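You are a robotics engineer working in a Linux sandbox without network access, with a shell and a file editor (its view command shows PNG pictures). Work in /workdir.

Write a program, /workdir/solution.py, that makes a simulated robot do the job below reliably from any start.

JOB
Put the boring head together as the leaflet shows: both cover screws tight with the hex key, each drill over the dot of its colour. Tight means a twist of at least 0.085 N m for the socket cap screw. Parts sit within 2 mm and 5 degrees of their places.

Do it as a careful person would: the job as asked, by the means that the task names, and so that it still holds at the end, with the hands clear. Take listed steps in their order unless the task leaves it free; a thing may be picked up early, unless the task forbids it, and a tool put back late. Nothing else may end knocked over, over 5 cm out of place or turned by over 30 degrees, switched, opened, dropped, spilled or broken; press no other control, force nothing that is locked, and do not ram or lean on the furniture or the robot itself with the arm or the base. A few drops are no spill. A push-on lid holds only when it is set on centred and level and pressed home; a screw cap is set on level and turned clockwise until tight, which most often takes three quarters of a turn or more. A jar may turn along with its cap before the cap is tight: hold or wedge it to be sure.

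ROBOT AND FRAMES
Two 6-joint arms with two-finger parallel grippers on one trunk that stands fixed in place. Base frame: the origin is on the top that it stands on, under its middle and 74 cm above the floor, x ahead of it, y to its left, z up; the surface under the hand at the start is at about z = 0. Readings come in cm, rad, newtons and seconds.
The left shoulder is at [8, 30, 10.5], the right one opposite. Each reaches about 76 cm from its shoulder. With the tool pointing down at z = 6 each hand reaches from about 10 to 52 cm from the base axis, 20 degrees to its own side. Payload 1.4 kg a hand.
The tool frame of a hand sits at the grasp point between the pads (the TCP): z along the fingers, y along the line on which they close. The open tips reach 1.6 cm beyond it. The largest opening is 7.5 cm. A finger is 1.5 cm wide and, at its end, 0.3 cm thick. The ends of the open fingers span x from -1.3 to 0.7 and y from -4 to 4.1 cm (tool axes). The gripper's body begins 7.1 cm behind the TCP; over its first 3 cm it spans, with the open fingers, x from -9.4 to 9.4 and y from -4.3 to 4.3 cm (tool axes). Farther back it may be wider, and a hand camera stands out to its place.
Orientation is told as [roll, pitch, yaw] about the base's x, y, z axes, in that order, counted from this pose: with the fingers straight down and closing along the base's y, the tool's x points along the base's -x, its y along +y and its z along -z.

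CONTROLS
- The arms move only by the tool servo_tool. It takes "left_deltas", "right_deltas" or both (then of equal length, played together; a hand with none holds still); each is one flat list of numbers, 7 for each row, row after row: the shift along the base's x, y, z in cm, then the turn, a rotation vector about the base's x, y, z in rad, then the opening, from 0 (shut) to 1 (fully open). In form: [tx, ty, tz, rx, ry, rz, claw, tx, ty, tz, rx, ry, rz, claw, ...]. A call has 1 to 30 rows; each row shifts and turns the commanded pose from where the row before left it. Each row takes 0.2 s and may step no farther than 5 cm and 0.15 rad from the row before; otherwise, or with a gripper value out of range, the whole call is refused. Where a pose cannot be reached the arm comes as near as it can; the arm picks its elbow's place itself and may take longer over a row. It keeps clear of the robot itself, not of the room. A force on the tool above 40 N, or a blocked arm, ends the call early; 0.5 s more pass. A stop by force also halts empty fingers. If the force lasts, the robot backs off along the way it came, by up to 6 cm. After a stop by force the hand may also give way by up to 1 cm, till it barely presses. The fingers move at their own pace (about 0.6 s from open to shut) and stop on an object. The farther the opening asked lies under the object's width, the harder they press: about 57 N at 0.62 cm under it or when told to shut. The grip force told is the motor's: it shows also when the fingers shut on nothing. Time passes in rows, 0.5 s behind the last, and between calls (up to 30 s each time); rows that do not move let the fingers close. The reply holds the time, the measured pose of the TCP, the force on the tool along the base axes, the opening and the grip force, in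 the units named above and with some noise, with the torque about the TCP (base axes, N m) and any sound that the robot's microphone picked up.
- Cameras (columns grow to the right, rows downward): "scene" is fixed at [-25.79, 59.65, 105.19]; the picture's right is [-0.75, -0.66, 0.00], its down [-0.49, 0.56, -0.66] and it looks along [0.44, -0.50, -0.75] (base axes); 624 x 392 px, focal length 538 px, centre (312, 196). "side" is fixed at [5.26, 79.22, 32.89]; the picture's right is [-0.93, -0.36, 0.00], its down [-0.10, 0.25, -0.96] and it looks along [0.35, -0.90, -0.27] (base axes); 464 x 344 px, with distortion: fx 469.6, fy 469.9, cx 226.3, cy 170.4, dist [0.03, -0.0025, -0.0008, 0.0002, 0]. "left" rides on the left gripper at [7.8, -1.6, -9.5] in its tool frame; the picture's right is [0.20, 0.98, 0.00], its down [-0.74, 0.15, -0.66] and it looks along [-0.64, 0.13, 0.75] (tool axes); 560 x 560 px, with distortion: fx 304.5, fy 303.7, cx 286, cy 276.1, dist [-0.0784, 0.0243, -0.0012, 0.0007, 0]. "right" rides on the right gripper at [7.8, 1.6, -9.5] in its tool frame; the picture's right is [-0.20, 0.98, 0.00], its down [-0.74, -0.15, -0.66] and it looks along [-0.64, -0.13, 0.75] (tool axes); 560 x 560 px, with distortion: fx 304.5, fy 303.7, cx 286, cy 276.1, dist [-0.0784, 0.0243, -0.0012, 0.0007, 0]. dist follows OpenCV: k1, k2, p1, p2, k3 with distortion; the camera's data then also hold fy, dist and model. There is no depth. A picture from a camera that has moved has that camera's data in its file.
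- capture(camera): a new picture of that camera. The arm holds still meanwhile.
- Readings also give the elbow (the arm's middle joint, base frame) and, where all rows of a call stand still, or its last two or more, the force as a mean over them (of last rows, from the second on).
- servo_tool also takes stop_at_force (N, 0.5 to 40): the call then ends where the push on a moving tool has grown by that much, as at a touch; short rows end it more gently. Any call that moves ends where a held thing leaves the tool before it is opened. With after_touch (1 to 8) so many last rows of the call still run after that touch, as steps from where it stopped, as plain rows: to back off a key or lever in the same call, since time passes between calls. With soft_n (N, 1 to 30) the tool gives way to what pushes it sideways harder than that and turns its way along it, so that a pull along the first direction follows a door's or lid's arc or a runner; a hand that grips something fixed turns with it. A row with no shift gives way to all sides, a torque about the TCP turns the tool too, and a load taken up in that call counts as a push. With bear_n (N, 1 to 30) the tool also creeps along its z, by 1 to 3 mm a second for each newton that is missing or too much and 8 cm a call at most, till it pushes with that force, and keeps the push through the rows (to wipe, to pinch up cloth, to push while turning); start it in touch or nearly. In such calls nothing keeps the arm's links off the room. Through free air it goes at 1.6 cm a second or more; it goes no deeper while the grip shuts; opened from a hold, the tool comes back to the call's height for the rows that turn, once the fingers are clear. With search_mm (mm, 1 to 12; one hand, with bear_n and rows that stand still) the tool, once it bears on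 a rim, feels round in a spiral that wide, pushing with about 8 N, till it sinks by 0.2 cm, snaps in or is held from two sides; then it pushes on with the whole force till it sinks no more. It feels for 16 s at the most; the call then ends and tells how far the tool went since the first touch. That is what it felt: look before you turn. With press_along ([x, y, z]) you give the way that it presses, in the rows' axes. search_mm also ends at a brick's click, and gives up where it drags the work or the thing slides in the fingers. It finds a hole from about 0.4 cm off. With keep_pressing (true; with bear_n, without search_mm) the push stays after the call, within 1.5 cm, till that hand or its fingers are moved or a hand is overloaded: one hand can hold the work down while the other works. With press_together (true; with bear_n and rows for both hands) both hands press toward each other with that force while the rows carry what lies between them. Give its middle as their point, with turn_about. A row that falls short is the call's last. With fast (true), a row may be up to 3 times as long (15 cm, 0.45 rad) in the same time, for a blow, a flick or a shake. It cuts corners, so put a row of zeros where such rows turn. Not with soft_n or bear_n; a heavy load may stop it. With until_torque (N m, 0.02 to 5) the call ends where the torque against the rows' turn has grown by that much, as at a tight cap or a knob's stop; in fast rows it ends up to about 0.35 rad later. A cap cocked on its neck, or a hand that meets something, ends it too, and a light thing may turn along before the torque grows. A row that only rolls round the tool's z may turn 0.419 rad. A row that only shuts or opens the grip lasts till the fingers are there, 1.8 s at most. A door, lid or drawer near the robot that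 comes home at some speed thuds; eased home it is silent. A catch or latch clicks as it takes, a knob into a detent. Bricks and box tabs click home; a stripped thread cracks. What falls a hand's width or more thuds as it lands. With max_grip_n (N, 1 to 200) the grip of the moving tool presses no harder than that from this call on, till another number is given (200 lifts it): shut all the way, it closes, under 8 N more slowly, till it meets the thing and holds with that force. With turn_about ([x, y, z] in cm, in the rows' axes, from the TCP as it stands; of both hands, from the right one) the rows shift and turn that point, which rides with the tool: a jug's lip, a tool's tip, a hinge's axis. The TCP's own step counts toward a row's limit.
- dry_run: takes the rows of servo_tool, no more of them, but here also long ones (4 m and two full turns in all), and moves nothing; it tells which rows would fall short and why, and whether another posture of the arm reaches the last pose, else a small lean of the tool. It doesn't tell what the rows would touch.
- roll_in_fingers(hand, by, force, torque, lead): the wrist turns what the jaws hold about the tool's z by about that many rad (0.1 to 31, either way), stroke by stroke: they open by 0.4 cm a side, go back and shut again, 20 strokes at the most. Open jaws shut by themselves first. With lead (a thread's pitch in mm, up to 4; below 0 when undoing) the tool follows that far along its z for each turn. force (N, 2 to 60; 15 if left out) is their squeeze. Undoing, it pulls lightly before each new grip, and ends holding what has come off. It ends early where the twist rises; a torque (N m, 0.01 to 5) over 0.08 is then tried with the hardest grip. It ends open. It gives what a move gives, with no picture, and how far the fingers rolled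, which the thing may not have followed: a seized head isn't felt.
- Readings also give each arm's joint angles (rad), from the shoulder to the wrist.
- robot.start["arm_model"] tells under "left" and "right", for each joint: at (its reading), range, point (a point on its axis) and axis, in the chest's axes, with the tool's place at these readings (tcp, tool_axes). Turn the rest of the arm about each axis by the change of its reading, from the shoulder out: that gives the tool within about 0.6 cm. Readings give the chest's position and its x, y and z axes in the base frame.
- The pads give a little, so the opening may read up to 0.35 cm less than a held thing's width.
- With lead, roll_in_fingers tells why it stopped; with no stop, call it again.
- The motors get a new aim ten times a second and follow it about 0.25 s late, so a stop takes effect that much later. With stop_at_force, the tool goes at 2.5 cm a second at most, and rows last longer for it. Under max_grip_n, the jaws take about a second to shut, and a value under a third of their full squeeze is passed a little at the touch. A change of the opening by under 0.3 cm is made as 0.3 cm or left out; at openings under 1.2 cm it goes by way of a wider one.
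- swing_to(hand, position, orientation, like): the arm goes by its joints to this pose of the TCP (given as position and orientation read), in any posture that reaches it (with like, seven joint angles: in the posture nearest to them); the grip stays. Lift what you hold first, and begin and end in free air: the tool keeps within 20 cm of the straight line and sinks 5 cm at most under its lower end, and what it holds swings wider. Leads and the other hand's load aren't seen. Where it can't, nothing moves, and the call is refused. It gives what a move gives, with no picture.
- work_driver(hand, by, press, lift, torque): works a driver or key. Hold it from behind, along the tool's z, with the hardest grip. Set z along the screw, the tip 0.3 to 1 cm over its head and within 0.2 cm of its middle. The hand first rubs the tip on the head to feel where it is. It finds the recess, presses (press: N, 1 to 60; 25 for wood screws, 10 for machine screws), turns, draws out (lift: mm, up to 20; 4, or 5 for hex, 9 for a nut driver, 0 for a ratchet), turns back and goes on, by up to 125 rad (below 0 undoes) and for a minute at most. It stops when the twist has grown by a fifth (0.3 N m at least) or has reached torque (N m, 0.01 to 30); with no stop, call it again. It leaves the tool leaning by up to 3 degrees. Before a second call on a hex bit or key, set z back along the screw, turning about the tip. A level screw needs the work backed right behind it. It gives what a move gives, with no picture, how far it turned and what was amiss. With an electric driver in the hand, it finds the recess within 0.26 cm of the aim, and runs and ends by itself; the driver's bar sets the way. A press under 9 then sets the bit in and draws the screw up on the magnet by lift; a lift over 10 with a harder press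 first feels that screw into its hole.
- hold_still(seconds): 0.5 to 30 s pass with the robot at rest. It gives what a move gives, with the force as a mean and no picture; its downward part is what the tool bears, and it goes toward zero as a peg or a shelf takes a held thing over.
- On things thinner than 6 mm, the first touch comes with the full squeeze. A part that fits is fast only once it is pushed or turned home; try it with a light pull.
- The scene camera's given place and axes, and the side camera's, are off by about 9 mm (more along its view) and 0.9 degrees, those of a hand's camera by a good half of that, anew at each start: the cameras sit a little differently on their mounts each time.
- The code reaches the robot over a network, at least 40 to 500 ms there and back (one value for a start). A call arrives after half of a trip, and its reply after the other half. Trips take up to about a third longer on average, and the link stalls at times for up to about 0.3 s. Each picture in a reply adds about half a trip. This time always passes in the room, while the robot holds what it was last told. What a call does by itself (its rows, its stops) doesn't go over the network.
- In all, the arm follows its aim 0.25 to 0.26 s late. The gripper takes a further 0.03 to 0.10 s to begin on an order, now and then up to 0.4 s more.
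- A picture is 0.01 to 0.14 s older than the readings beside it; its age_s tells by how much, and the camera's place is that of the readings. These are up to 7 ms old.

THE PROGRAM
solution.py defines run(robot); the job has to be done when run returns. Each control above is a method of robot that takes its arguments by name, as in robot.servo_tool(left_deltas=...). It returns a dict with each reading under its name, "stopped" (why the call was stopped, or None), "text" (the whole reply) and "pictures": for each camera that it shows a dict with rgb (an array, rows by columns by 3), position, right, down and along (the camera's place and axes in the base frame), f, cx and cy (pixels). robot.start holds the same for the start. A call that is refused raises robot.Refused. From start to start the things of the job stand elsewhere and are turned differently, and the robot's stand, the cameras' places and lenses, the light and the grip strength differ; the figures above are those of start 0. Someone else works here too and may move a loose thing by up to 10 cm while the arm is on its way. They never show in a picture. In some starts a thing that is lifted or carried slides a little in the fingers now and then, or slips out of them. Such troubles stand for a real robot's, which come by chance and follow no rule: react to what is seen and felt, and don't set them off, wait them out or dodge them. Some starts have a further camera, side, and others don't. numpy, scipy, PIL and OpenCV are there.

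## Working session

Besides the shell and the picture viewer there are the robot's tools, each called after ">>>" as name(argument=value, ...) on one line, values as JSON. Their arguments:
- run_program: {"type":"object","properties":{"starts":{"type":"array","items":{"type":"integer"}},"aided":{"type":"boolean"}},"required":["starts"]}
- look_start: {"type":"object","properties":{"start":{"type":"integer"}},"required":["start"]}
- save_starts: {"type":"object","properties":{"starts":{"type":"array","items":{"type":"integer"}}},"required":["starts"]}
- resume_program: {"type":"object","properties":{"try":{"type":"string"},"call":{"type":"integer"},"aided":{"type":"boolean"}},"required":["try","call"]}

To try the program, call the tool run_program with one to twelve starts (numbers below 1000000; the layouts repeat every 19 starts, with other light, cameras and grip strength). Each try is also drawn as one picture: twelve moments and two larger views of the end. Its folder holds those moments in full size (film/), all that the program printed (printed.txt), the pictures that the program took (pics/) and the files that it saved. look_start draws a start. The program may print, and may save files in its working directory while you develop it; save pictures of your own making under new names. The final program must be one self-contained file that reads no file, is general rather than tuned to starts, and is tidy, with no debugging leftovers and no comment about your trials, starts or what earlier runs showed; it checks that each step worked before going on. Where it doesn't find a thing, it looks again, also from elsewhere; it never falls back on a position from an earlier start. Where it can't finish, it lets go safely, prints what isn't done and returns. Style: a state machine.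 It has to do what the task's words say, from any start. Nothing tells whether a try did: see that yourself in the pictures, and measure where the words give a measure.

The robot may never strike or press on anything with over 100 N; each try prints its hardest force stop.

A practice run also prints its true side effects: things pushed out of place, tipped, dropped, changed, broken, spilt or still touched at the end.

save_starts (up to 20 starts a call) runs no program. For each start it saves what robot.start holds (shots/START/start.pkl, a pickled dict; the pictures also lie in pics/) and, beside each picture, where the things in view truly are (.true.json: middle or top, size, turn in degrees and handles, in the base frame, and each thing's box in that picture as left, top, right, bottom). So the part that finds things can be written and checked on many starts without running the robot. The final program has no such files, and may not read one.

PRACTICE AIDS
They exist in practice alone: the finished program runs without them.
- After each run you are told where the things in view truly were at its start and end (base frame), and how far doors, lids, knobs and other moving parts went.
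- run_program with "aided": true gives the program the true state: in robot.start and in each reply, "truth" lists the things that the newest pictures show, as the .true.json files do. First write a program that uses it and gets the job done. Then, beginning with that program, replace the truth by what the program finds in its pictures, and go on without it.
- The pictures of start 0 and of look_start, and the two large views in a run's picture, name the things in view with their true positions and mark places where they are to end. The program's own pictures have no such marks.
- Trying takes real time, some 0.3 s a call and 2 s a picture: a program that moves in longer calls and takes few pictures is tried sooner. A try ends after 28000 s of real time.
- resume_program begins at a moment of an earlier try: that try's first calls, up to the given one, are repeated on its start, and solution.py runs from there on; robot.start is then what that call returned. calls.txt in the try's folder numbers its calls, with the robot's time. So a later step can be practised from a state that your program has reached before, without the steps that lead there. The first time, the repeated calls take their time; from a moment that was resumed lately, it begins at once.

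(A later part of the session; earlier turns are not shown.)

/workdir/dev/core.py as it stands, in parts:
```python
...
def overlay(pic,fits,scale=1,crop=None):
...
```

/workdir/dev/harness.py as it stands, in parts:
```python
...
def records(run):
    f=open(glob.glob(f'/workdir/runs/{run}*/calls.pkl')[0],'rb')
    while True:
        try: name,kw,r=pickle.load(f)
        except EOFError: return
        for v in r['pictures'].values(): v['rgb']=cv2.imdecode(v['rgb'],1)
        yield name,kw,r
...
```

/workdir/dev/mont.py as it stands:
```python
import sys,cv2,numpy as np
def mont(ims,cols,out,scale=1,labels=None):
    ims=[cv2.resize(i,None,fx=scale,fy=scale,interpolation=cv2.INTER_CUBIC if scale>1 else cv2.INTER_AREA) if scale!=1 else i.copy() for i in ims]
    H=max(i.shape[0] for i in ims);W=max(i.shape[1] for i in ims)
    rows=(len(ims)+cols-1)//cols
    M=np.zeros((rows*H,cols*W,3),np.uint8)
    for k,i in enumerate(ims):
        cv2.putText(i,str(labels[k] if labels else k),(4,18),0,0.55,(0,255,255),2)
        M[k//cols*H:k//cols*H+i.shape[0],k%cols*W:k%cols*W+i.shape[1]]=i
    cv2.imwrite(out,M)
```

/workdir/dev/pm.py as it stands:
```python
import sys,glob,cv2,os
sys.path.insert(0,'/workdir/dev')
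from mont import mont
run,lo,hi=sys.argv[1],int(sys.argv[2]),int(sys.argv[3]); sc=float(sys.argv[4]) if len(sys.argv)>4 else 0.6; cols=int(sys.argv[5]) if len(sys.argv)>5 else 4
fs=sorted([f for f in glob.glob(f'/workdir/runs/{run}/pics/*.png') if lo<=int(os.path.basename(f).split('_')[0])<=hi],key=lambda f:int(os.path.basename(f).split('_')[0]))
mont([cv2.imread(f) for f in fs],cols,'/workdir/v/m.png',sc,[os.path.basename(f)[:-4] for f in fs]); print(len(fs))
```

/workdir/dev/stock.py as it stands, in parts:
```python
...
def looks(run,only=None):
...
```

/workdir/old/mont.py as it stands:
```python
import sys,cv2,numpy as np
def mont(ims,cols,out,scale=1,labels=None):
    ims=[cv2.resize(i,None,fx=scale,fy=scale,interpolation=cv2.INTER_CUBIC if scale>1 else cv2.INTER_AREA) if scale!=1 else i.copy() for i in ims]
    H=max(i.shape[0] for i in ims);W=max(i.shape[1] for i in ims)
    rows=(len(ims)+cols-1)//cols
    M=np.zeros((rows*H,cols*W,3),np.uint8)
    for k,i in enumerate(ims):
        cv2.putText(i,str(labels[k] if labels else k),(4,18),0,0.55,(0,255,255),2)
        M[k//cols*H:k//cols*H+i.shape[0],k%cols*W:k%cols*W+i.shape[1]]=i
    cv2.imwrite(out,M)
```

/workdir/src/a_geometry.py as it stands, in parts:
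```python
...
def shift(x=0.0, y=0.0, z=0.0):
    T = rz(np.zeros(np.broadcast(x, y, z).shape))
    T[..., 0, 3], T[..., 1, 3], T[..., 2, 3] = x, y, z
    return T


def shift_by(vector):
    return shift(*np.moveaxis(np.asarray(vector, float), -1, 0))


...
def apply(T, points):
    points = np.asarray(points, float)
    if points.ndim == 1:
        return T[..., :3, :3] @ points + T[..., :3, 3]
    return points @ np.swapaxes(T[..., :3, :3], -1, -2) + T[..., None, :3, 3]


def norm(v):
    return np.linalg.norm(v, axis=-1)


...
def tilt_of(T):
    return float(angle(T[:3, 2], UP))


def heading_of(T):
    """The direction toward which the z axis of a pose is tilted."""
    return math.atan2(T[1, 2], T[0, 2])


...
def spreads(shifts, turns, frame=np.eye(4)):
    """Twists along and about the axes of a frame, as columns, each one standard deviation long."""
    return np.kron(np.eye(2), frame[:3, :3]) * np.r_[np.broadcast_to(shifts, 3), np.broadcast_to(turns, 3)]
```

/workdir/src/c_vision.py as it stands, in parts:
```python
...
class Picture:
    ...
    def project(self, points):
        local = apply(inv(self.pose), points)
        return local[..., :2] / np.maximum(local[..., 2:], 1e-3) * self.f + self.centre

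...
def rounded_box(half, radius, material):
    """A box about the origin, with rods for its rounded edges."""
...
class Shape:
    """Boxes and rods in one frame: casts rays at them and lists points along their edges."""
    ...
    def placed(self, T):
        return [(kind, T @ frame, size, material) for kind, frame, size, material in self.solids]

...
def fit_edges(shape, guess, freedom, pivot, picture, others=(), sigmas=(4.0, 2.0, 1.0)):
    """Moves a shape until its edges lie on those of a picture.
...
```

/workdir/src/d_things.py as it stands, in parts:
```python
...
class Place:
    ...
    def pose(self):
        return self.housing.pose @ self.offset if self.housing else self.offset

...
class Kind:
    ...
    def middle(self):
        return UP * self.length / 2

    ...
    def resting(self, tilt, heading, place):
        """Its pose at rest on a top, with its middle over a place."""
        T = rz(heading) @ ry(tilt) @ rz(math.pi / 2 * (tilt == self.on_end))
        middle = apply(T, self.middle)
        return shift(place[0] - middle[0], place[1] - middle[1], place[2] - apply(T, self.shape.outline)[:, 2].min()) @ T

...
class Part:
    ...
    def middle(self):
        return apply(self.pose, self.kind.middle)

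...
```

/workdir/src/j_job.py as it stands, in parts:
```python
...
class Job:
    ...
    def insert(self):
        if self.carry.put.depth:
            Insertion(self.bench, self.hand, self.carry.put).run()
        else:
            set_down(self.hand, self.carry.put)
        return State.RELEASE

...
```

```bash
cd /workdir/dev; cat lg.py; grep -v "look\|touch" ../runs/036_start83/log.txt | cut -c1-200 | sed -n 12,60p
```

```text
import sys,glob,re
f=glob.glob(f'/workdir/runs/{sys.argv[1]}*/log.txt')[0]; lo=int(sys.argv[2]) if len(sys.argv)>2 else 0; hi=int(sys.argv[3]) if len(sys.argv)>3 else 1e9
lvl=int(sys.argv[4]) if len(sys.argv)>4 else 0; W=int(sys.argv[5]) if len(sys.argv)>5 else 170
skip=[r'touch \[|  held|turned|ranged|SEARCH$|TAKE$|RELEASE$|RECOVER$|stock  =[^+]*$|housing',r'touch \[|SEARCH$|TAKE$','xxxx'][lvl]
for l in open(f):
    n=int(l[1:l.index(' ')])
    if lo<=n<=hi and not re.search(skip,l):
        l=l.rstrip().replace(' into its place at y =','').replace(' cm in the head','').replace('put the ','').replace('; the commanded pose is now the measured one','')
        if lvl==0: l=re.sub(r'\(err[^)]*\)','',l)
        print(re.sub(' +',' ',l)[:W])
#24 p6 53s   stock  +key[ 10.4 -27.    5.6]t1(no truth)
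#24 p6 53s HOME 0 []
#24 p6 53s PLAN None | key[ 10.4 -27.    5.6]t1 r g8.2 lean-11 c0.6 @[10.53 -27.00 1.08] t1.1 h170
#24 p6 53s TAKE
#34 p9 69s   held True firm s0.80 n165 slid s0.80 [0.07 0.01 0.05] [-0.1 -0.3  0.4] [10.56 -27.17 6.45] t1.1 h87 (no truth)
#35 p9 76s CHAOS [-4.16 3.23 9.01] t0.5 h125
#37 p9 78s RECOVER
#40 p10 81s   stock  +key[-7.6  6.5  1.7]t89(no truth)
#40 p10 81s PLAN put the key back into its block | key[-7.6  6.5  1.7]t89 l g8.2 lean-45 c3.9 @[-17.46 19.60 1.17] t85.9 h0 > l g8.2 lean-15 c6.5 @[-12.97 23.71 1.13] t65.9 h-90 > r g8.2 lean38 c5.1 @
#40 p10 81s TAKE
#44 p11 100s    key key[-7.9  6.4  2.2]t89 hz-0.00 [-7.6  6.5  1.9] (-8.0, 89)
#47 p12 104s    key key[-8.3  6.3  2.6]t86 hz0.08 [-7.6  6.5  1.9] (-8.0, 89)
#51 p12 111s TROUBLE take the fingers closed to 1.68 cm on the key
#51 p12 111s RECOVER
#53 p13 112s SEARCH
#56 p14 118s   stock  +key[-8.   5.5  1.5]t87(no truth)
#56 p14 118s PLAN put the key back into its block | key[-8.   5.5  1.5]t87 l g8.2 lean-45 c4.9 @[-17.46 19.60 1.17] t85.9 h0 > l g8.2 lean-15 c6.5 @[-12.97 23.71 1.13] t65.9 h-90 > r g8.2 lean38 c5.1 
#56 p14 118s TAKE
#59 p15 129s    key key[-8.1  5.5  1.8]t88 hz0.06 [-8.   5.6  1.7] (-5.0, 90)
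#62 p16 133s    key key[-8.1  5.5  1.8]t88 hz0.06 [-8.   5.6  1.7] (-5.0, 90)
#67 p16 143s TROUBLE take the fingers closed to 1.71 cm on the key
#67 p16 143s RECOVER
#70 p17 145s SEARCH
#73 p18 151s SEARCH
#76 p19 158s   stock  +key[-7.8  5.4  1.4]t86(no truth)
#76 p19 158s PLAN put the key back into its block | key[-7.8  5.4  1.4]t86 l g8.2 lean-60 c6.0 @[-17.46 19.60 1.17] t85.9 h0 > l g8.2 lean-15 c6.6 @[-12.97 23.71 1.13] t65.9 h-90 > r g8.2 lean38 c5.7 
#76 p19 158s TAKE
#82 p21 177s   stock  -spindle[-14.9  10.9   3.5]t0
#82 p21 177s    key key[-8.2  5.3  2. ]t88 hz0.05 [-7.9  5.5  1.7] (-4.0, 90)
#87 p21 184s TROUBLE take the fingers closed to 1.73 cm on the key
#87 p21 184s RECOVER
#90 p22 187s SEARCH
#93 p23 195s   stock  +spindle[-14.9  10.9   3.5]t1(err [ 0.    0.   -0.01] true t0)
#93 p23 195s SEARCH
#96 p24 200s SEARCH
#99 p25 207s SEARCH
#103 p26 217s SEARCH
#106 p27 224s   stock  +key[-7.9  5.3  1.7]t89(err [ 0.01 -0.1  -0.02] true t0)
#106 p27 224s    key key[-7.9  5.3  1.7]t89 hz0.02 [-7.9  5.4  1.7] (-5.0, 90)
#106 p27 224s PLAN put the key back into its block | key[-7.9  5.3  1.7]t89 l g8.2 lean-68 c6.2 @[-17.46 19.60 1.17] t85.9 h0 > l g8.2 lean-90 c7.0 @[-12.97 23.71 1.13] t65.9 h-90 > r g8.2 lean38 c5.3
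#106 p27 224s TAKE
#110 p28 244s    key key[-8.5  5.2  2.5]t87 hz0.17 [-7.9  5.4  1.7] (-5.0, 90)
#113 p29 249s    key key[-8.4  5.2  2.1]t89 hz0.06 [-7.9  5.4  1.7] (-5.0, 90)
#117 p29 256s TROUBLE take the fingers closed to 1.70 cm on the key
#117 p29 256s RECOVER
#120 p30 258s SEARCH
#123 p31 265s SEARCH
#126 p32 270s SEARCH
#129 p33 275s SEARCH
```

```bash
cd /workdir/dev; cat > /tmp/a.py <<'E'
from e4 import *
seen=set()
for run in ('036_start83','036_start87','036_start84','036_start89','036_start86'):
  for name,kw,r in records(run):
    t=r.get('truth') or []
    if isinstance(t,dict): t=t.get('things',t)
    for x in t:
        if 'key' in x.get('name',''):
            s=str({k:v for k,v in x.items() if k!='box'})
            if run not in seen or x.get('tilt',0) not in (0,89,90) and (run,x.get('tilt')) not in seen: print(run,s[:330])
            seen.add(run); seen.add((run,x.get('tilt')))
E
PYTHONPATH=$PYTHONPATH:. python /tmp/a.py; python - <<'E'
import sys,cv2; sys.path.insert(0,'/workdir/dev')
from mont import mont
mont([cv2.imread(f'/workdir/runs/036_start83/ov/{n:03d}.jpg') for n in (11,12,15,16)],2,'/workdir/v/m.png',0.7)
E
```

```text
036_start83 {'name': 'yellow t-handle hex key', 'centre': [24.9, 1.5, 1.9], 'size': [7.2, 1.6, 9.0], 'yaw': -8.0, 'tilt': 89, 'foot_top_z': [0.8, 3.0]}
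036_start83 {'name': 'yellow t-handle hex key', 'centre': [25.1, 1.2, 2.0], 'size': [7.2, 1.6, 9.0], 'yaw': -8.0, 'tilt': 86, 'foot_top_z': [0.5, 3.5]}
036_start87 {'name': 'yellow t-handle hex key', 'centre': [48.0, -22.0, 5.6], 'size': [7.2, 1.6, 9.0], 'yaw': -90.0, 'tilt': 0, 'foot_top_z': [1.1, 10.1]}
036_start87 {'name': 'yellow t-handle hex key', 'centre': [22.1, -16.5, 1.5], 'size': [7.2, 1.6, 9.0], 'yaw': -134.0, 'tilt': 86, 'foot_top_z': [0.4, 2.6]}
036_start87 {'name': 'yellow t-handle hex key', 'centre': [22.1, -16.5, 1.6], 'size': [7.2, 1.6, 9.0], 'yaw': -133.0, 'tilt': 88, 'foot_top_z': [0.6, 2.6]}
036_start87 {'name': 'yellow t-handle hex key', 'centre': [24.5, -16.3, 3.7], 'size': [7.2, 1.6, 9.0], 'yaw': 0.0, 'tilt': 84, 'foot_top_z': [2.3, 5.0]}
036_start87 {'name': 'yellow t-handle hex key', 'centre': [24.7, -16.1, 1.7], 'size': [7.2, 1.6, 9.0], 'yaw': -1.0, 'tilt': 82, 'foot_top_z': [0.3, 3.2]}
```

View /workdir/v/m.png

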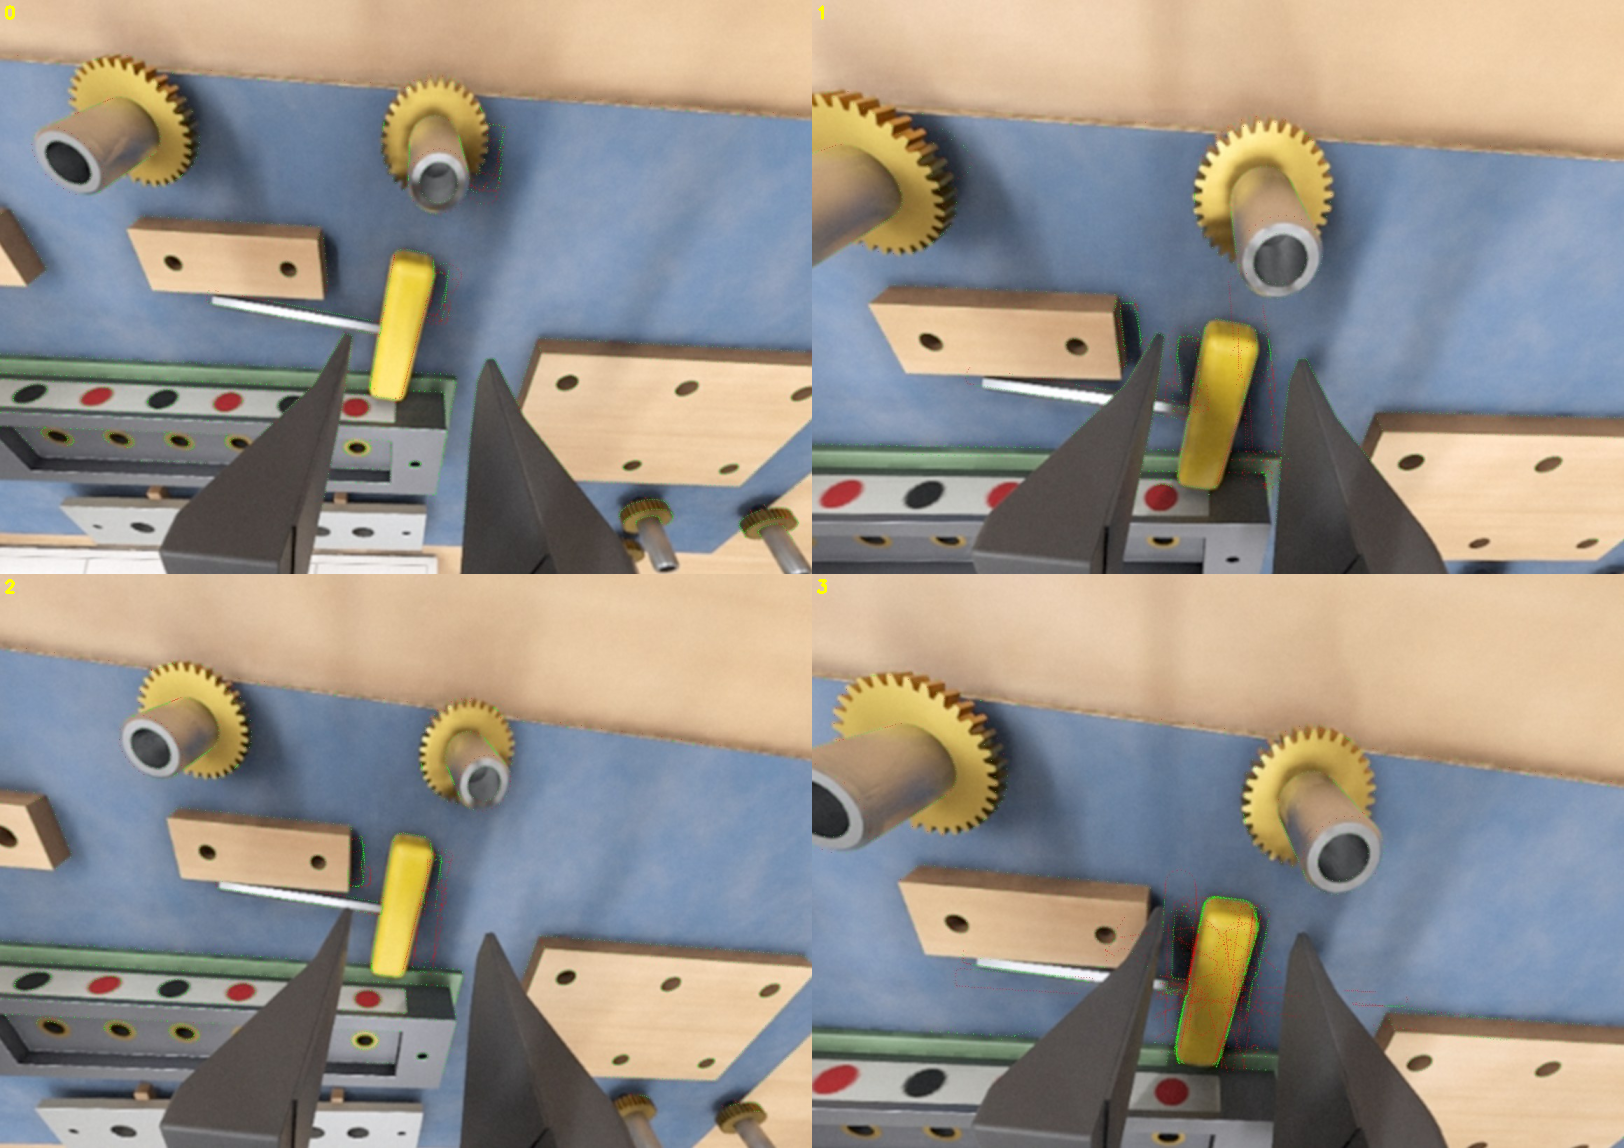

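```bash
cd /workdir/dev; cat stock.py | head -40
```

```text
from e4 import *
Dev.draw=False; Dev.verbose=0
KN={k.name:k for k in KINDS}
def unpack(l,H): return [Part(KN[n],T,seat=None if i is None else H.seats[KN[n]][i],tight=t) for n,T,i,t in l]
def looks(run,only=None):
    f=open((glob.glob(f'/workdir/runs/{run}*/looks.pkl')+glob.glob(f'/workdir/v/{run}*/looks.pkl'))[0],'rb'); L={}
    while True:
        try: d=pickle.load(f); L[d['n']]=d
        except EOFError: break
    first=min(L)
    for i,(name,kw,r) in enumerate(records(run)):
        if i>max(L): return
        if i in L and name=='capture' and (only is None or L[i]['npic'] in only):
            d=L[i]; p=Picture(r['pictures'][d['hand']],d['tint']); p.pose=d['mount']; hide_behind_gripper(p,d['width']); p.pose=d['pose']; p.trusted=d['trusted']
            H=Housing(); H.pose=d.get('housing',np.eye(4)); d['H']=H; d['around']=d['fixtures']; d['parts']=unpack(d['parts'],H); d['truth']=unpack(d['truth'],H); d['fixtures']=BOARD.solids+H.solids+d['fixtures']
            if d['held']: d['fixtures']=d['fixtures']+KN[d['held'][0]].shape.placed(d['held'][1])
            yield p,d
if __name__=='__main__':
  rows=[]; rnd=np.random.default_rng(0)
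  for run in sys.argv[2:]:
    for p,d in looks(run):
        if d['held'] or not p.trusted: continue
        for q in d['parts']:
            if q.kind is COVER and q.seat: continue
            real=any(t.kind is q.kind and norm(t.middle-q.middle)<1.0 for t in d['truth']) or q.kind is KEY
            oth=d['fixtures']+[s for o in d['parts'] if o is not q for s in o.solids]
            dist=norm(q.middle-p.eye)
            if dist>45: continue
            f=fit_resting(q.kind,q.pose,0.4,d['H'],p,oth,(4,2,1))
            if f.count>=10: rows.append((q.kind.name,'seat' if q.seat else 'real' if real else 'false',f.count,f.support,dist,run,d['npic']))
            if not q.seat and real and f.count>=10:
                a=rnd.uniform(0,6.28); f=fit_resting(q.kind,shift(4*math.cos(a),4*math.sin(a))@q.pose,0.4,d['H'],p,oth,(4,2,1))
                if f.count>=10: rows.append((q.kind.name,'null',f.count,f.support,dist,run,d['npic']))
  pickle.dump(rows,open(sys.argv[1],'wb'))
```

```bash
cd /workdir/dev; cat > /tmp/a.py <<'E'
from stock import *
D=[]
for run in ('036_start82','036_start83','036_start85','036_start86','036_start87','036_start88'):
    k=0
    for p,d in looks(run):
        q=[q for q in d['parts'] if q.kind is KEY]; t=[t for t in d['truth'] if t.kind is KEY]
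        if q and t and p.trusted and norm(q[0].middle-p.eye)<24 and tilt_of(q[0].pose)>1.3 and not d['held']:
            k+=1
            if k%3==0 and k<=24:
                T=shift_by(t[0].middle-q[0].middle)@q[0].pose
                p.likelihood=p.likelihood.astype(np.float16)
                D.append((p,T,d['fixtures']+[s for o in d['parts'] if o is not q[0] for s in o.solids]))
print(len(D))
def shape(hx,hz,r,hy=3.6): return Shape([rod(0.28, 0.07, 9-2*hz, STEEL)] + Shape(rounded_box((hx, hy, hz), r, YELLOW)).placed(shift(z=9-hz)))
for a in [(0.8,0.8,0.3),(0.8,0.85,0.3),(0.8,0.9,0.3),(0.8,0.95,0.3),(0.8,1.0,0.3),(0.8,0.9,0.4),(0.8,0.9,0.2),(0.75,0.9,0.3),(0.85,0.9,0.3),(0.8,0.9,0.3,3.55),(0.8,0.9,0.3,3.65)]:
    S=shape(*a); F=[fit_edges(S,T,spreads((0.06,0.06,0.05),0.05),apply(T,KEY.middle),p,o,(4,2,1)) for p,T,o in D]
    print(a,f'{np.mean([f.support for f in F]):.3f} {np.median([f.support for f in F]):.3f}',np.median([apply(f.pose,KEY.middle)-apply(T,KEY.middle) for f,(p,T,o) in zip(F,D)],0))
S=shape(0.8,0.9,0.3); ims=[]
for p,T,o in D[::len(D)//8][:8]:
    f=fit_edges(S,T,spreads((0.06,0.06,0.05),0.05),apply(T,KEY.middle),p,o,(4,2,1)); c=p.project(apply(T,UP*7)); ims.append(overlay(p,[f],3,(c[0]-70,c[1]-70,c[0]+70,c[1]+70)))
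mont(ims,4,'/workdir/v/m.png')
E
PYTHONPATH=$PYTHONPATH:. python /tmp/a.py
```

```text
6
(0.8, 0.8, 0.3) 0.531 0.557 [-0.01 -0.06  0.03]
(0.8, 0.85, 0.3) 0.643 0.672 [ 0.01 -0.02  0.03]
(0.8, 0.9, 0.3) 0.663 0.679 [ 0.05  0.03 -0.02]
(0.8, 0.95, 0.3) 0.572 0.585 [ 0.09  0.08 -0.08]
(0.8, 1.0, 0.3) 0.497 0.495 [ 0.08  0.09 -0.04]
(0.8, 0.9, 0.4) 0.667 0.677 [0.03 0.03 0.  ]
(0.8, 0.9, 0.2) 0.620 0.628 [ 0.07  0.04 -0.04]
(0.75, 0.9, 0.3) 0.664 0.679 [ 0.04  0.03 -0.01]
(0.85, 0.9, 0.3) 0.652 0.656 [ 0.06  0.03 -0.03]
(0.8, 0.9, 0.3, 3.55) 0.660 0.685 [ 0.04  0.03 -0.02]
(0.8, 0.9, 0.3, 3.65) 0.661 0.669 [ 0.07  0.04 -0.02]Traceback (most recent call last):
  File "/tmp/a.py", line 19, in <module>
    for p,T,o in D[::len(D)//8][:8]:
                 ~^^^^^^^^^^^^^
ValueError: slice step cannot be zero
```

View /workdir/v/m.png

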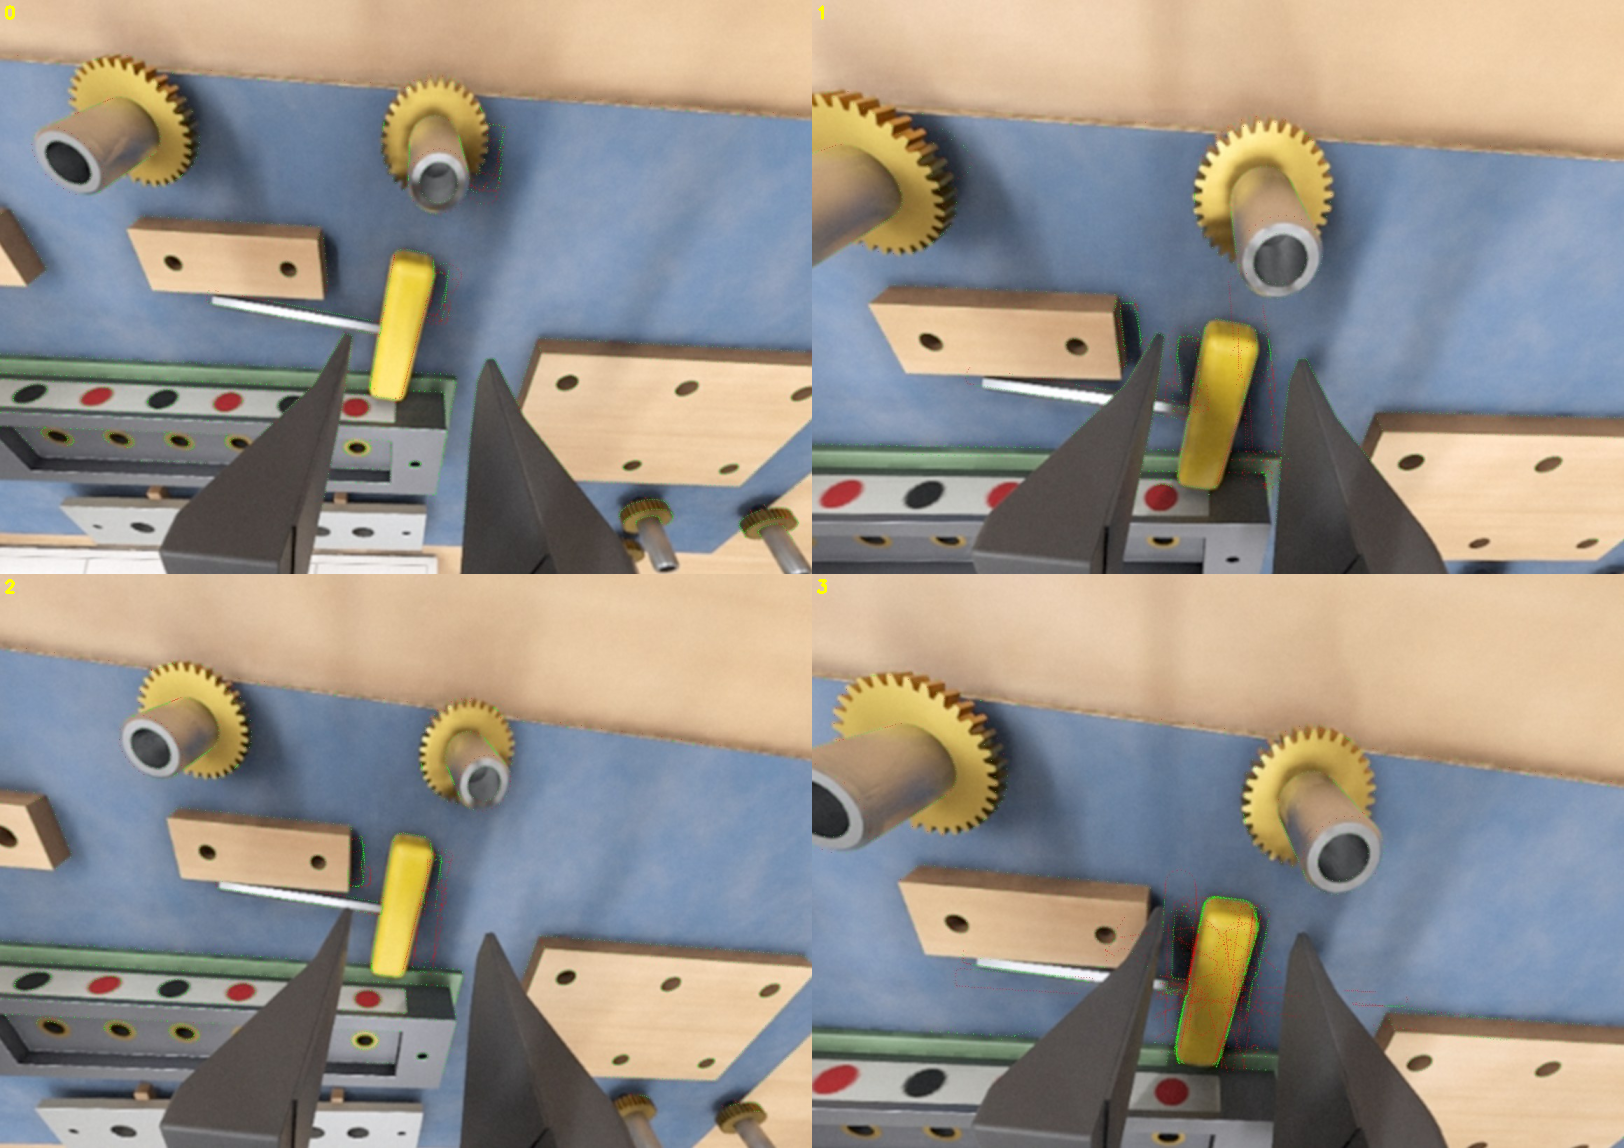

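```bash
cd /workdir/dev; cat > /tmp/a.py <<'E'
from stock import *
D=[];U=[];Hd=[]
def keep(p): p.likelihood=p.likelihood.astype(np.float16); return p
for run in ('036_start82','036_start83','036_start85','036_start86','036_start87','036_start88'):
    k=0
    for p,d in looks(run):
        q=[q for q in d['parts'] if q.kind is KEY]
        oth=lambda: d['fixtures']+[s for o in d['parts'] if o.kind is not KEY for s in o.solids]
        if q and p.trusted and norm(q[0].middle-p.eye)<20 and not d['held']:
            if tilt_of(q[0].pose)>1.3:
                k+=1
                if k%4==0 and k<=20: D.append((keep(p),KEY.resting(math.pi/2,heading_of(q[0].pose),(*q[0].middle[:2],MAT_TOP)),oth()))
            elif tilt_of(q[0].pose)<0.1: U.append((keep(p),q[0].pose,oth()))
for run in ('033_start82','033_start83','033_start84'):
    k=0
    for p,d in looks(run):
        if d['held'] and d['held'][0]=='key':
            k+=1
            if k%8==0: Hd.append((keep(p),d['held'][1],BOARD.solids+d['H'].solids+[s for o in d['parts'] for s in o.solids]))
print(len(D),len(U),len(Hd))
def shape(hx,hz,r,hy=3.6,rs=0.28): return Shape([rod(rs, 0.07, 9-2*hz, STEEL)] + Shape(rounded_box((hx, hy, hz), r, YELLOW)).placed(shift(z=9-hz)))
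def fits(S): return [[fit_edges(S,T,fr,apply(T,KEY.middle),p,o,sg) for p,T,o in L] for L,fr,sg in ((D,spreads((0.4,0.4,0.02),(0.01,0.01,0.1)),(8,4,2,1)),(U,spreads((0.1,0.1,0.02),0.03),(4,2,1)),(Hd,spreads(0.1,0.02),(6,3,1.5,1)))]
for a in [(0.8,0.8,0.3),(0.8,0.85,0.3),(0.8,0.9,0.3),(0.8,0.95,0.3),(0.8,0.9,0.4),(0.8,0.9,0.5),(0.8,0.87,0.4),(0.8,0.9,0.2),(0.77,0.9,0.4),(0.83,0.9,0.4),(0.8,0.9,0.4,3.55),(0.8,0.9,0.4,3.65),(0.8,0.9,0.4,3.6,0.25)]:
    F=fits(shape(*a))
    print(a,*[f'{np.mean([f.support for f in G]):.3f}' for G in F],np.mean([f.pose[:3,3]-T[:3,3] for f,(p,T,o) in zip(F[2],Hd)],0))
F=fits(shape(0.8,0.9,0.4)); ims=[]
for L,G in zip((D,U,Hd),F):
  for (p,T,o),f in list(zip(L,G))[::max(1,len(L)//4)][:4]:
    c=p.project(apply(T,UP*7)).clip(70,540); ims.append(overlay(p,[f],3,(c[0]-70,c[1]-70,c[0]+70,c[1]+70)))
mont(ims,4,'/workdir/v/m.png',0.9)
E
PYTHONPATH=$PYTHONPATH:. python /tmp/a.py
```

```text
30 15 19
(0.8, 0.8, 0.3) 0.512 0.705 0.733 [ 0.02 -0.01  0.  ]
(0.8, 0.85, 0.3) 0.592 0.708 0.736 [ 0.02 -0.02  0.02]
(0.8, 0.9, 0.3) 0.608 0.705 0.731 [ 0.02 -0.02  0.03]
(0.8, 0.95, 0.3) 0.536 0.698 0.720 [ 0.02 -0.01  0.05]
(0.8, 0.9, 0.4) 0.621 0.718 0.743 [ 0.02 -0.03  0.05]
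(0.8, 0.9, 0.5) 0.621 0.724 0.757 [ 0.03 -0.08  0.11]
(0.8, 0.87, 0.4) 0.606 0.720 0.749 [ 0.02 -0.03  0.04]
(0.8, 0.9, 0.2) 0.568 0.668 0.715 [ 0.01  0.03 -0.01]
(0.77, 0.9, 0.4) 0.619 0.698 0.742 [ 0.04 -0.1   0.13]
(0.83, 0.9, 0.4) 0.620 0.700 0.742 [ 0.01  0.02 -0.02]
(0.8, 0.9, 0.4, 3.55) 0.620 0.721 0.743 [ 0.02 -0.04  0.05]
(0.8, 0.9, 0.4, 3.65) 0.617 0.719 0.744 [ 0.02 -0.04  0.05]
(0.8, 0.9, 0.4, 3.6, 0.25) 0.630 0.715 0.741 [ 0.02 -0.09  0.06]
```

View /workdir/v/m.png

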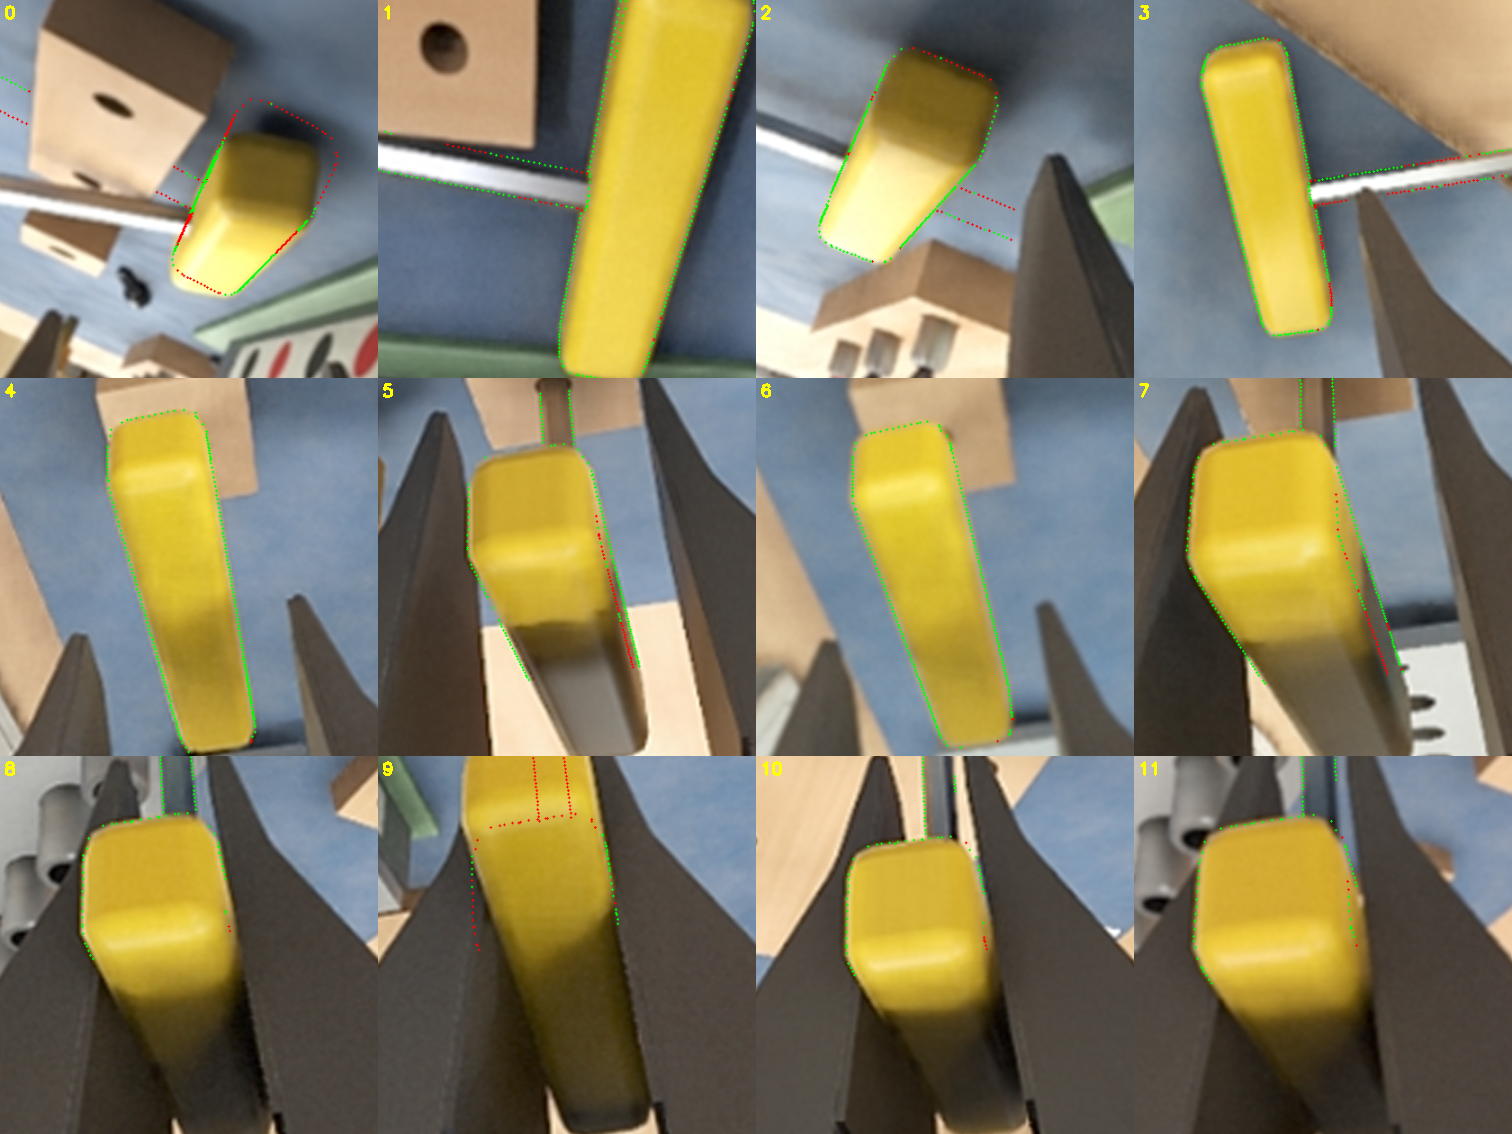

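```bash
cd /workdir/dev; for r in 84 89 85; do echo == $r; grep -v "look\|touch\|SEARCH\|RECOVER\|TAKE" ../runs/036_start$r/log.txt | sed -n '/CHAOS/,$p' | cut -c1-170 | head -14; done; python - <<'E'
import sys,cv2,glob; sys.path.insert(0,'/workdir/dev')
from mont import mont
ims=[]
for r in (82,84,85,86,88,89):
    f=sorted(glob.glob(f'/workdir/runs/036_start{r}/film/*.png'))[3]; ims.append(cv2.imread(f))
print(ims[0].shape)
mont(ims,3,'/workdir/v/m.png',0.8,[82,84,85,86,88,89])
E
```

```text
== 84
#46 p11 76s CHAOS [-1.31 -21.32 5.25] t0.1 h76
#51 p12 81s   stock  +key[ 10.  -15.9   1.6]t91(no truth)
#51 p12 81s PLAN put the key back into its block | key[ 10.  -15.9   1.6]t91 r g8.2 lean-45 c3.5 @[-17.46 -18.40 1.17] t85.9 h0 > r g8.2 lean-22 c6.1 @[-12.97 -12.29 1.13
#54 p13 94s   stock  +key[  8.5 -19.1   5.4]t179(no truth) -key[ 10.  -15.9   1.6]t91
#54 p13 94s TROUBLE take the key is not as it was
#57 p14 96s   push key[  8.5 -19.1   5.4]t180 right [3.62 -17.41 3.29] t154.2 h0 [ 1.85 -0.77  0.  ] -1.7198600831650546
#57 p14 96s NUDGE
#71 p16 112s   stock  +key[ 10.2 -19.7   5.6]t178(no truth)
#71 p16 112s   push key[ 10.2 -19.7   5.6]t178 right [11.85 -23.66 3.08] t180.0 h-45 [-0.77  1.85  0.  ] -2.172095425481728
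#71 p16 112s NUDGE
#85 p18 129s   stock  +key[ 10.2 -19.3   5.3]t180(no truth)
#85 p18 129s   push key[ 10.2 -19.3   5.3]t180 right [11.84 -23.23 2.93] t180.0 h-45 [-0.77  1.85  0.  ] -1.801205055467908
#85 p18 129s NUDGE
#98 p20 142s   stock  +key[ 10.3 -19.    5.3]t180(no truth)
== 89
#48 p13 78s CHAOS [-12.05 -18.42 6.35] t0.3 h36
#98 p28 158s   stock  +index pin[ -6.2 -34.7   1.7]t82(FALSE?)
#101 p29 163s   stock  -index pin[ -6.2 -34.7   1.7]t82
#104 p30 168s   stock  +black drill[ 5.9 -9.   3.1]t89(FALSE?)
#156 p46 269s   stock  -black drill[ 6.1 -9.   3. ]t86
#195 p59 323s GIVE_UP
#298 p91 490s   stock  +black drill[7.9 8.8 1.4]t92(FALSE?)
#344 p105 570s GIVE_UP
#344 p105 570s FINISH
== 85
#62 p17 91s CHAOS [-12.10 -16.91 3.70] t0.4 h26
#66 p18 94s PLAN put the key back into its block | held key r g8.2 lean-11 c0.9 @[10.50 -27.00 1.10] t0.0 h0
#68 p19 98s   held False firm s0.29 n183 slid s0.26 [0. 0. 0.] [ 0. -0.  0.] [10.57 -27.02 6.95] t2.1 h-167 (no truth)
#68 p19 98s TROUBLE bring the key is not as it should be in the right hand
#70 p20 100s PLAN put the key back into its block | held key r g8.2 lean-11 c0.0 @[10.50 -27.00 1.10] t0.0 h0
#72 p21 103s   held False firm s0.28 n168 slid s0.12 [0. 0. 0.] [ 0. -0.  0.] [10.41 -27.04 6.94] t0.3 h46 (no truth)
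#72 p21 103s TROUBLE bring the key is not as it should be in the right hand
#74 p22 104s PLAN put the key back into its block | held key r g8.2 lean-11 c0.1 @[10.50 -27.00 1.10] t0.0 h0
#76 p23 106s   held False firm s0.27 n167 slid s0.17 [0. 0. 0.] [ 0. -0.  0.] [10.57 -27.00 6.65] t0.1 h77 (no truth)
#76 p23 106s TROUBLE bring the key is not as it should be in the right hand
#78 p24 107s DUMP
#92 p25 121s   stock  +key[-10.4 -17.1   1.6]t89(no truth)
#92 p25 121s PLAN put the key back into its block | key[-10.4 -17.1   1.6]t89 l g8.2 lean-82 c8.1 @[-12.97 -17.29 1.13] t65.9 h-90 > r g8.2 lean38 c4.7 @[10.50 -27.00 1.1
#104 p27 149s TROUBLE take the fingers closed to 1.71 cm on the key
(400, 640, 3)
```

View /workdir/v/m.png

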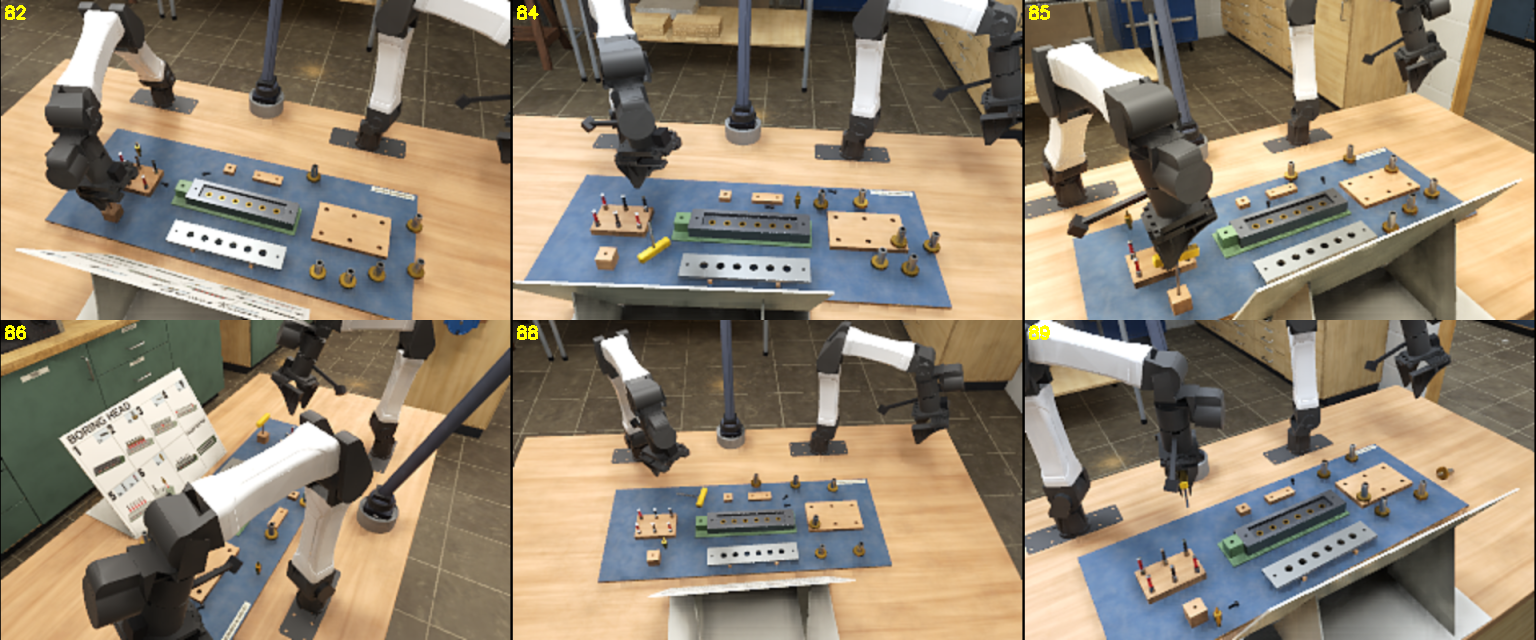

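```bash
cd /workdir/dev; ls ../runs/036_start89/film; python - <<'E'
import sys,cv2,glob; sys.path.insert(0,'/workdir/dev')
from mont import mont
ims=[cv2.imread(f) for f in sorted(glob.glob(f'/workdir/runs/036_start89/film/*.png'))[4:12:4]]
ims+=[cv2.imread(f) for f in sorted(glob.glob(f'/workdir/runs/036_start85/film/*.png'))[4:5]]
mont(ims,3,'/workdir/v/m.png',0.8)
E
python pm.py 036_start85 60 80 >/dev/null; cp ../v/m.png ../v/m2.png;python - <<'E'
import sys,cv2,glob; sys.path.insert(0,'/workdir/dev')
from mont import mont
ims=[cv2.imread(f) for f in sorted(glob.glob(f'/workdir/runs/036_start89/film/*.png'))[4:12:4]]
ims+=[cv2.resize(cv2.imread(f'/workdir/runs/036_start85/ov/{n:03d}.jpg'),(566,400)) for n in (17,19)]
mont(ims,2,'/workdir/v/m.png',1)
E
```

```text
00_0s.png
01_26s.png
02_53s.png
03_78s.png
04_107s.png
05_137s.png
06_187s.png
07_238s.png
08_300s.png
09_377s.png
10_469s.png
11_573s.png
```

View /workdir/v/m.png

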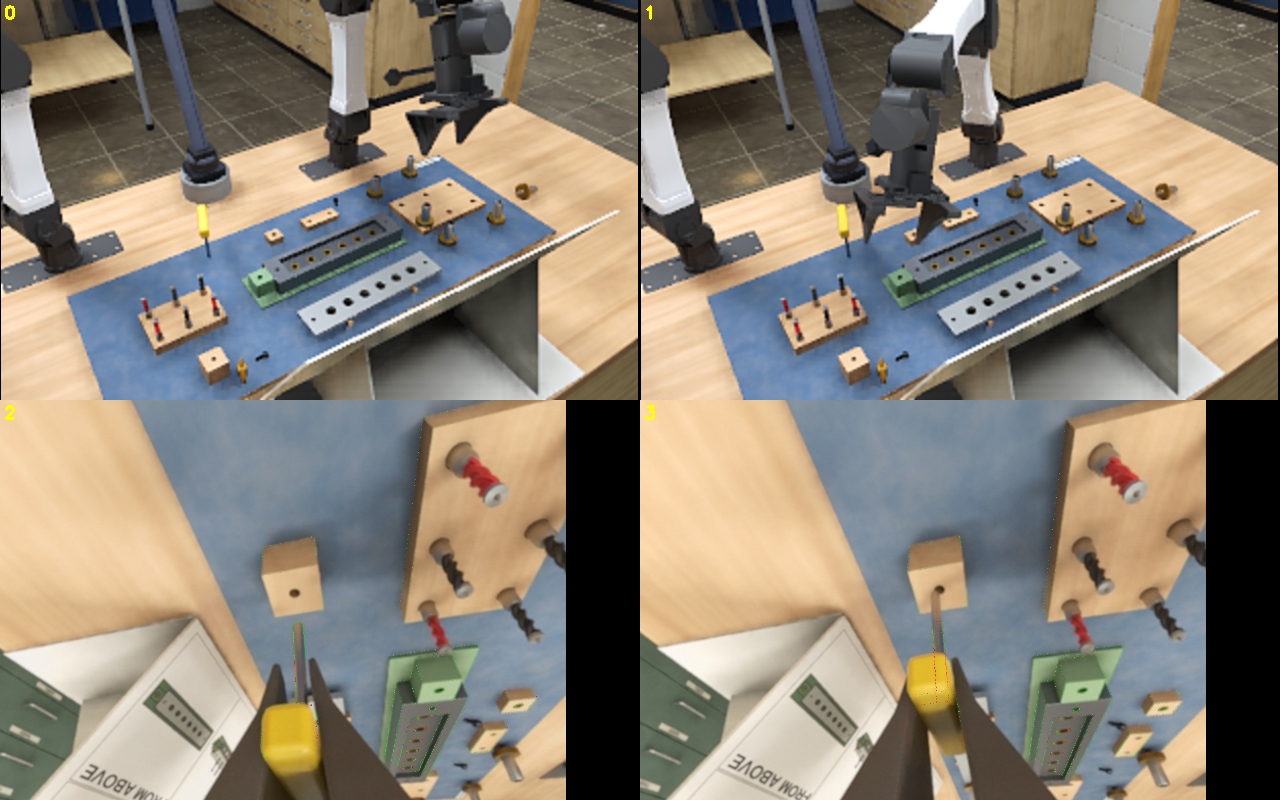

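```bash
cd /workdir/dev; sed -n 1,117p ../src/a_geometry.py | grep -n "def " ; grep -n "def heading_of" -A6 ../src/a_geometry.py; grep -n "def yaw_of" -A4 ../src/a_geometry.py; grep -n "def difference" -A8 ../src/a_geometry.py
```

```text
19:def about(axis, a):
29:def rx(a):
33:def ry(a):
37:def rz(a):
41:def shift(x=0.0, y=0.0, z=0.0):
47:def shift_by(vector):
51:def turn_by(vector):
58:def rotvec(T):
62:def inv(T):
66:def apply(T, points):
73:def norm(v):
77:def unit(v):
81:def angle(a, b):
85:def tilt_of(T):
89:def heading_of(T):
94:def yaw_of(T):
98:def turn_onto(a, b):
103:def twisted(T, twist, pivot):
108:def difference(A, B):
113:def spreads(shifts, turns, frame=np.eye(4)):
89:def heading_of(T):
90-    """The direction toward which the z axis of a pose is tilted."""
91-    return math.atan2(T[1, 2], T[0, 2])
92-
93-
94-def yaw_of(T):
95-    return math.atan2(T[1, 0], T[0, 0])
94:def yaw_of(T):
95-    return math.atan2(T[1, 0], T[0, 0])
96-
97-
98-def turn_onto(a, b):
108:def difference(A, B):
109-    """The twist about the origin of the pose B that takes it to the pose A."""
110-    return np.concatenate([A[..., :3, 3] - B[..., :3, 3], rotvec(A @ inv(B))], -1)
111-
112-
113-def spreads(shifts, turns, frame=np.eye(4)):
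114-    """Twists along and about the axes of a frame, as columns, each one standard deviation long."""
115-    return np.kron(np.eye(2), frame[:3, :3]) * np.r_[np.broadcast_to(shifts, 3), np.broadcast_to(turns, 3)]
116-
```

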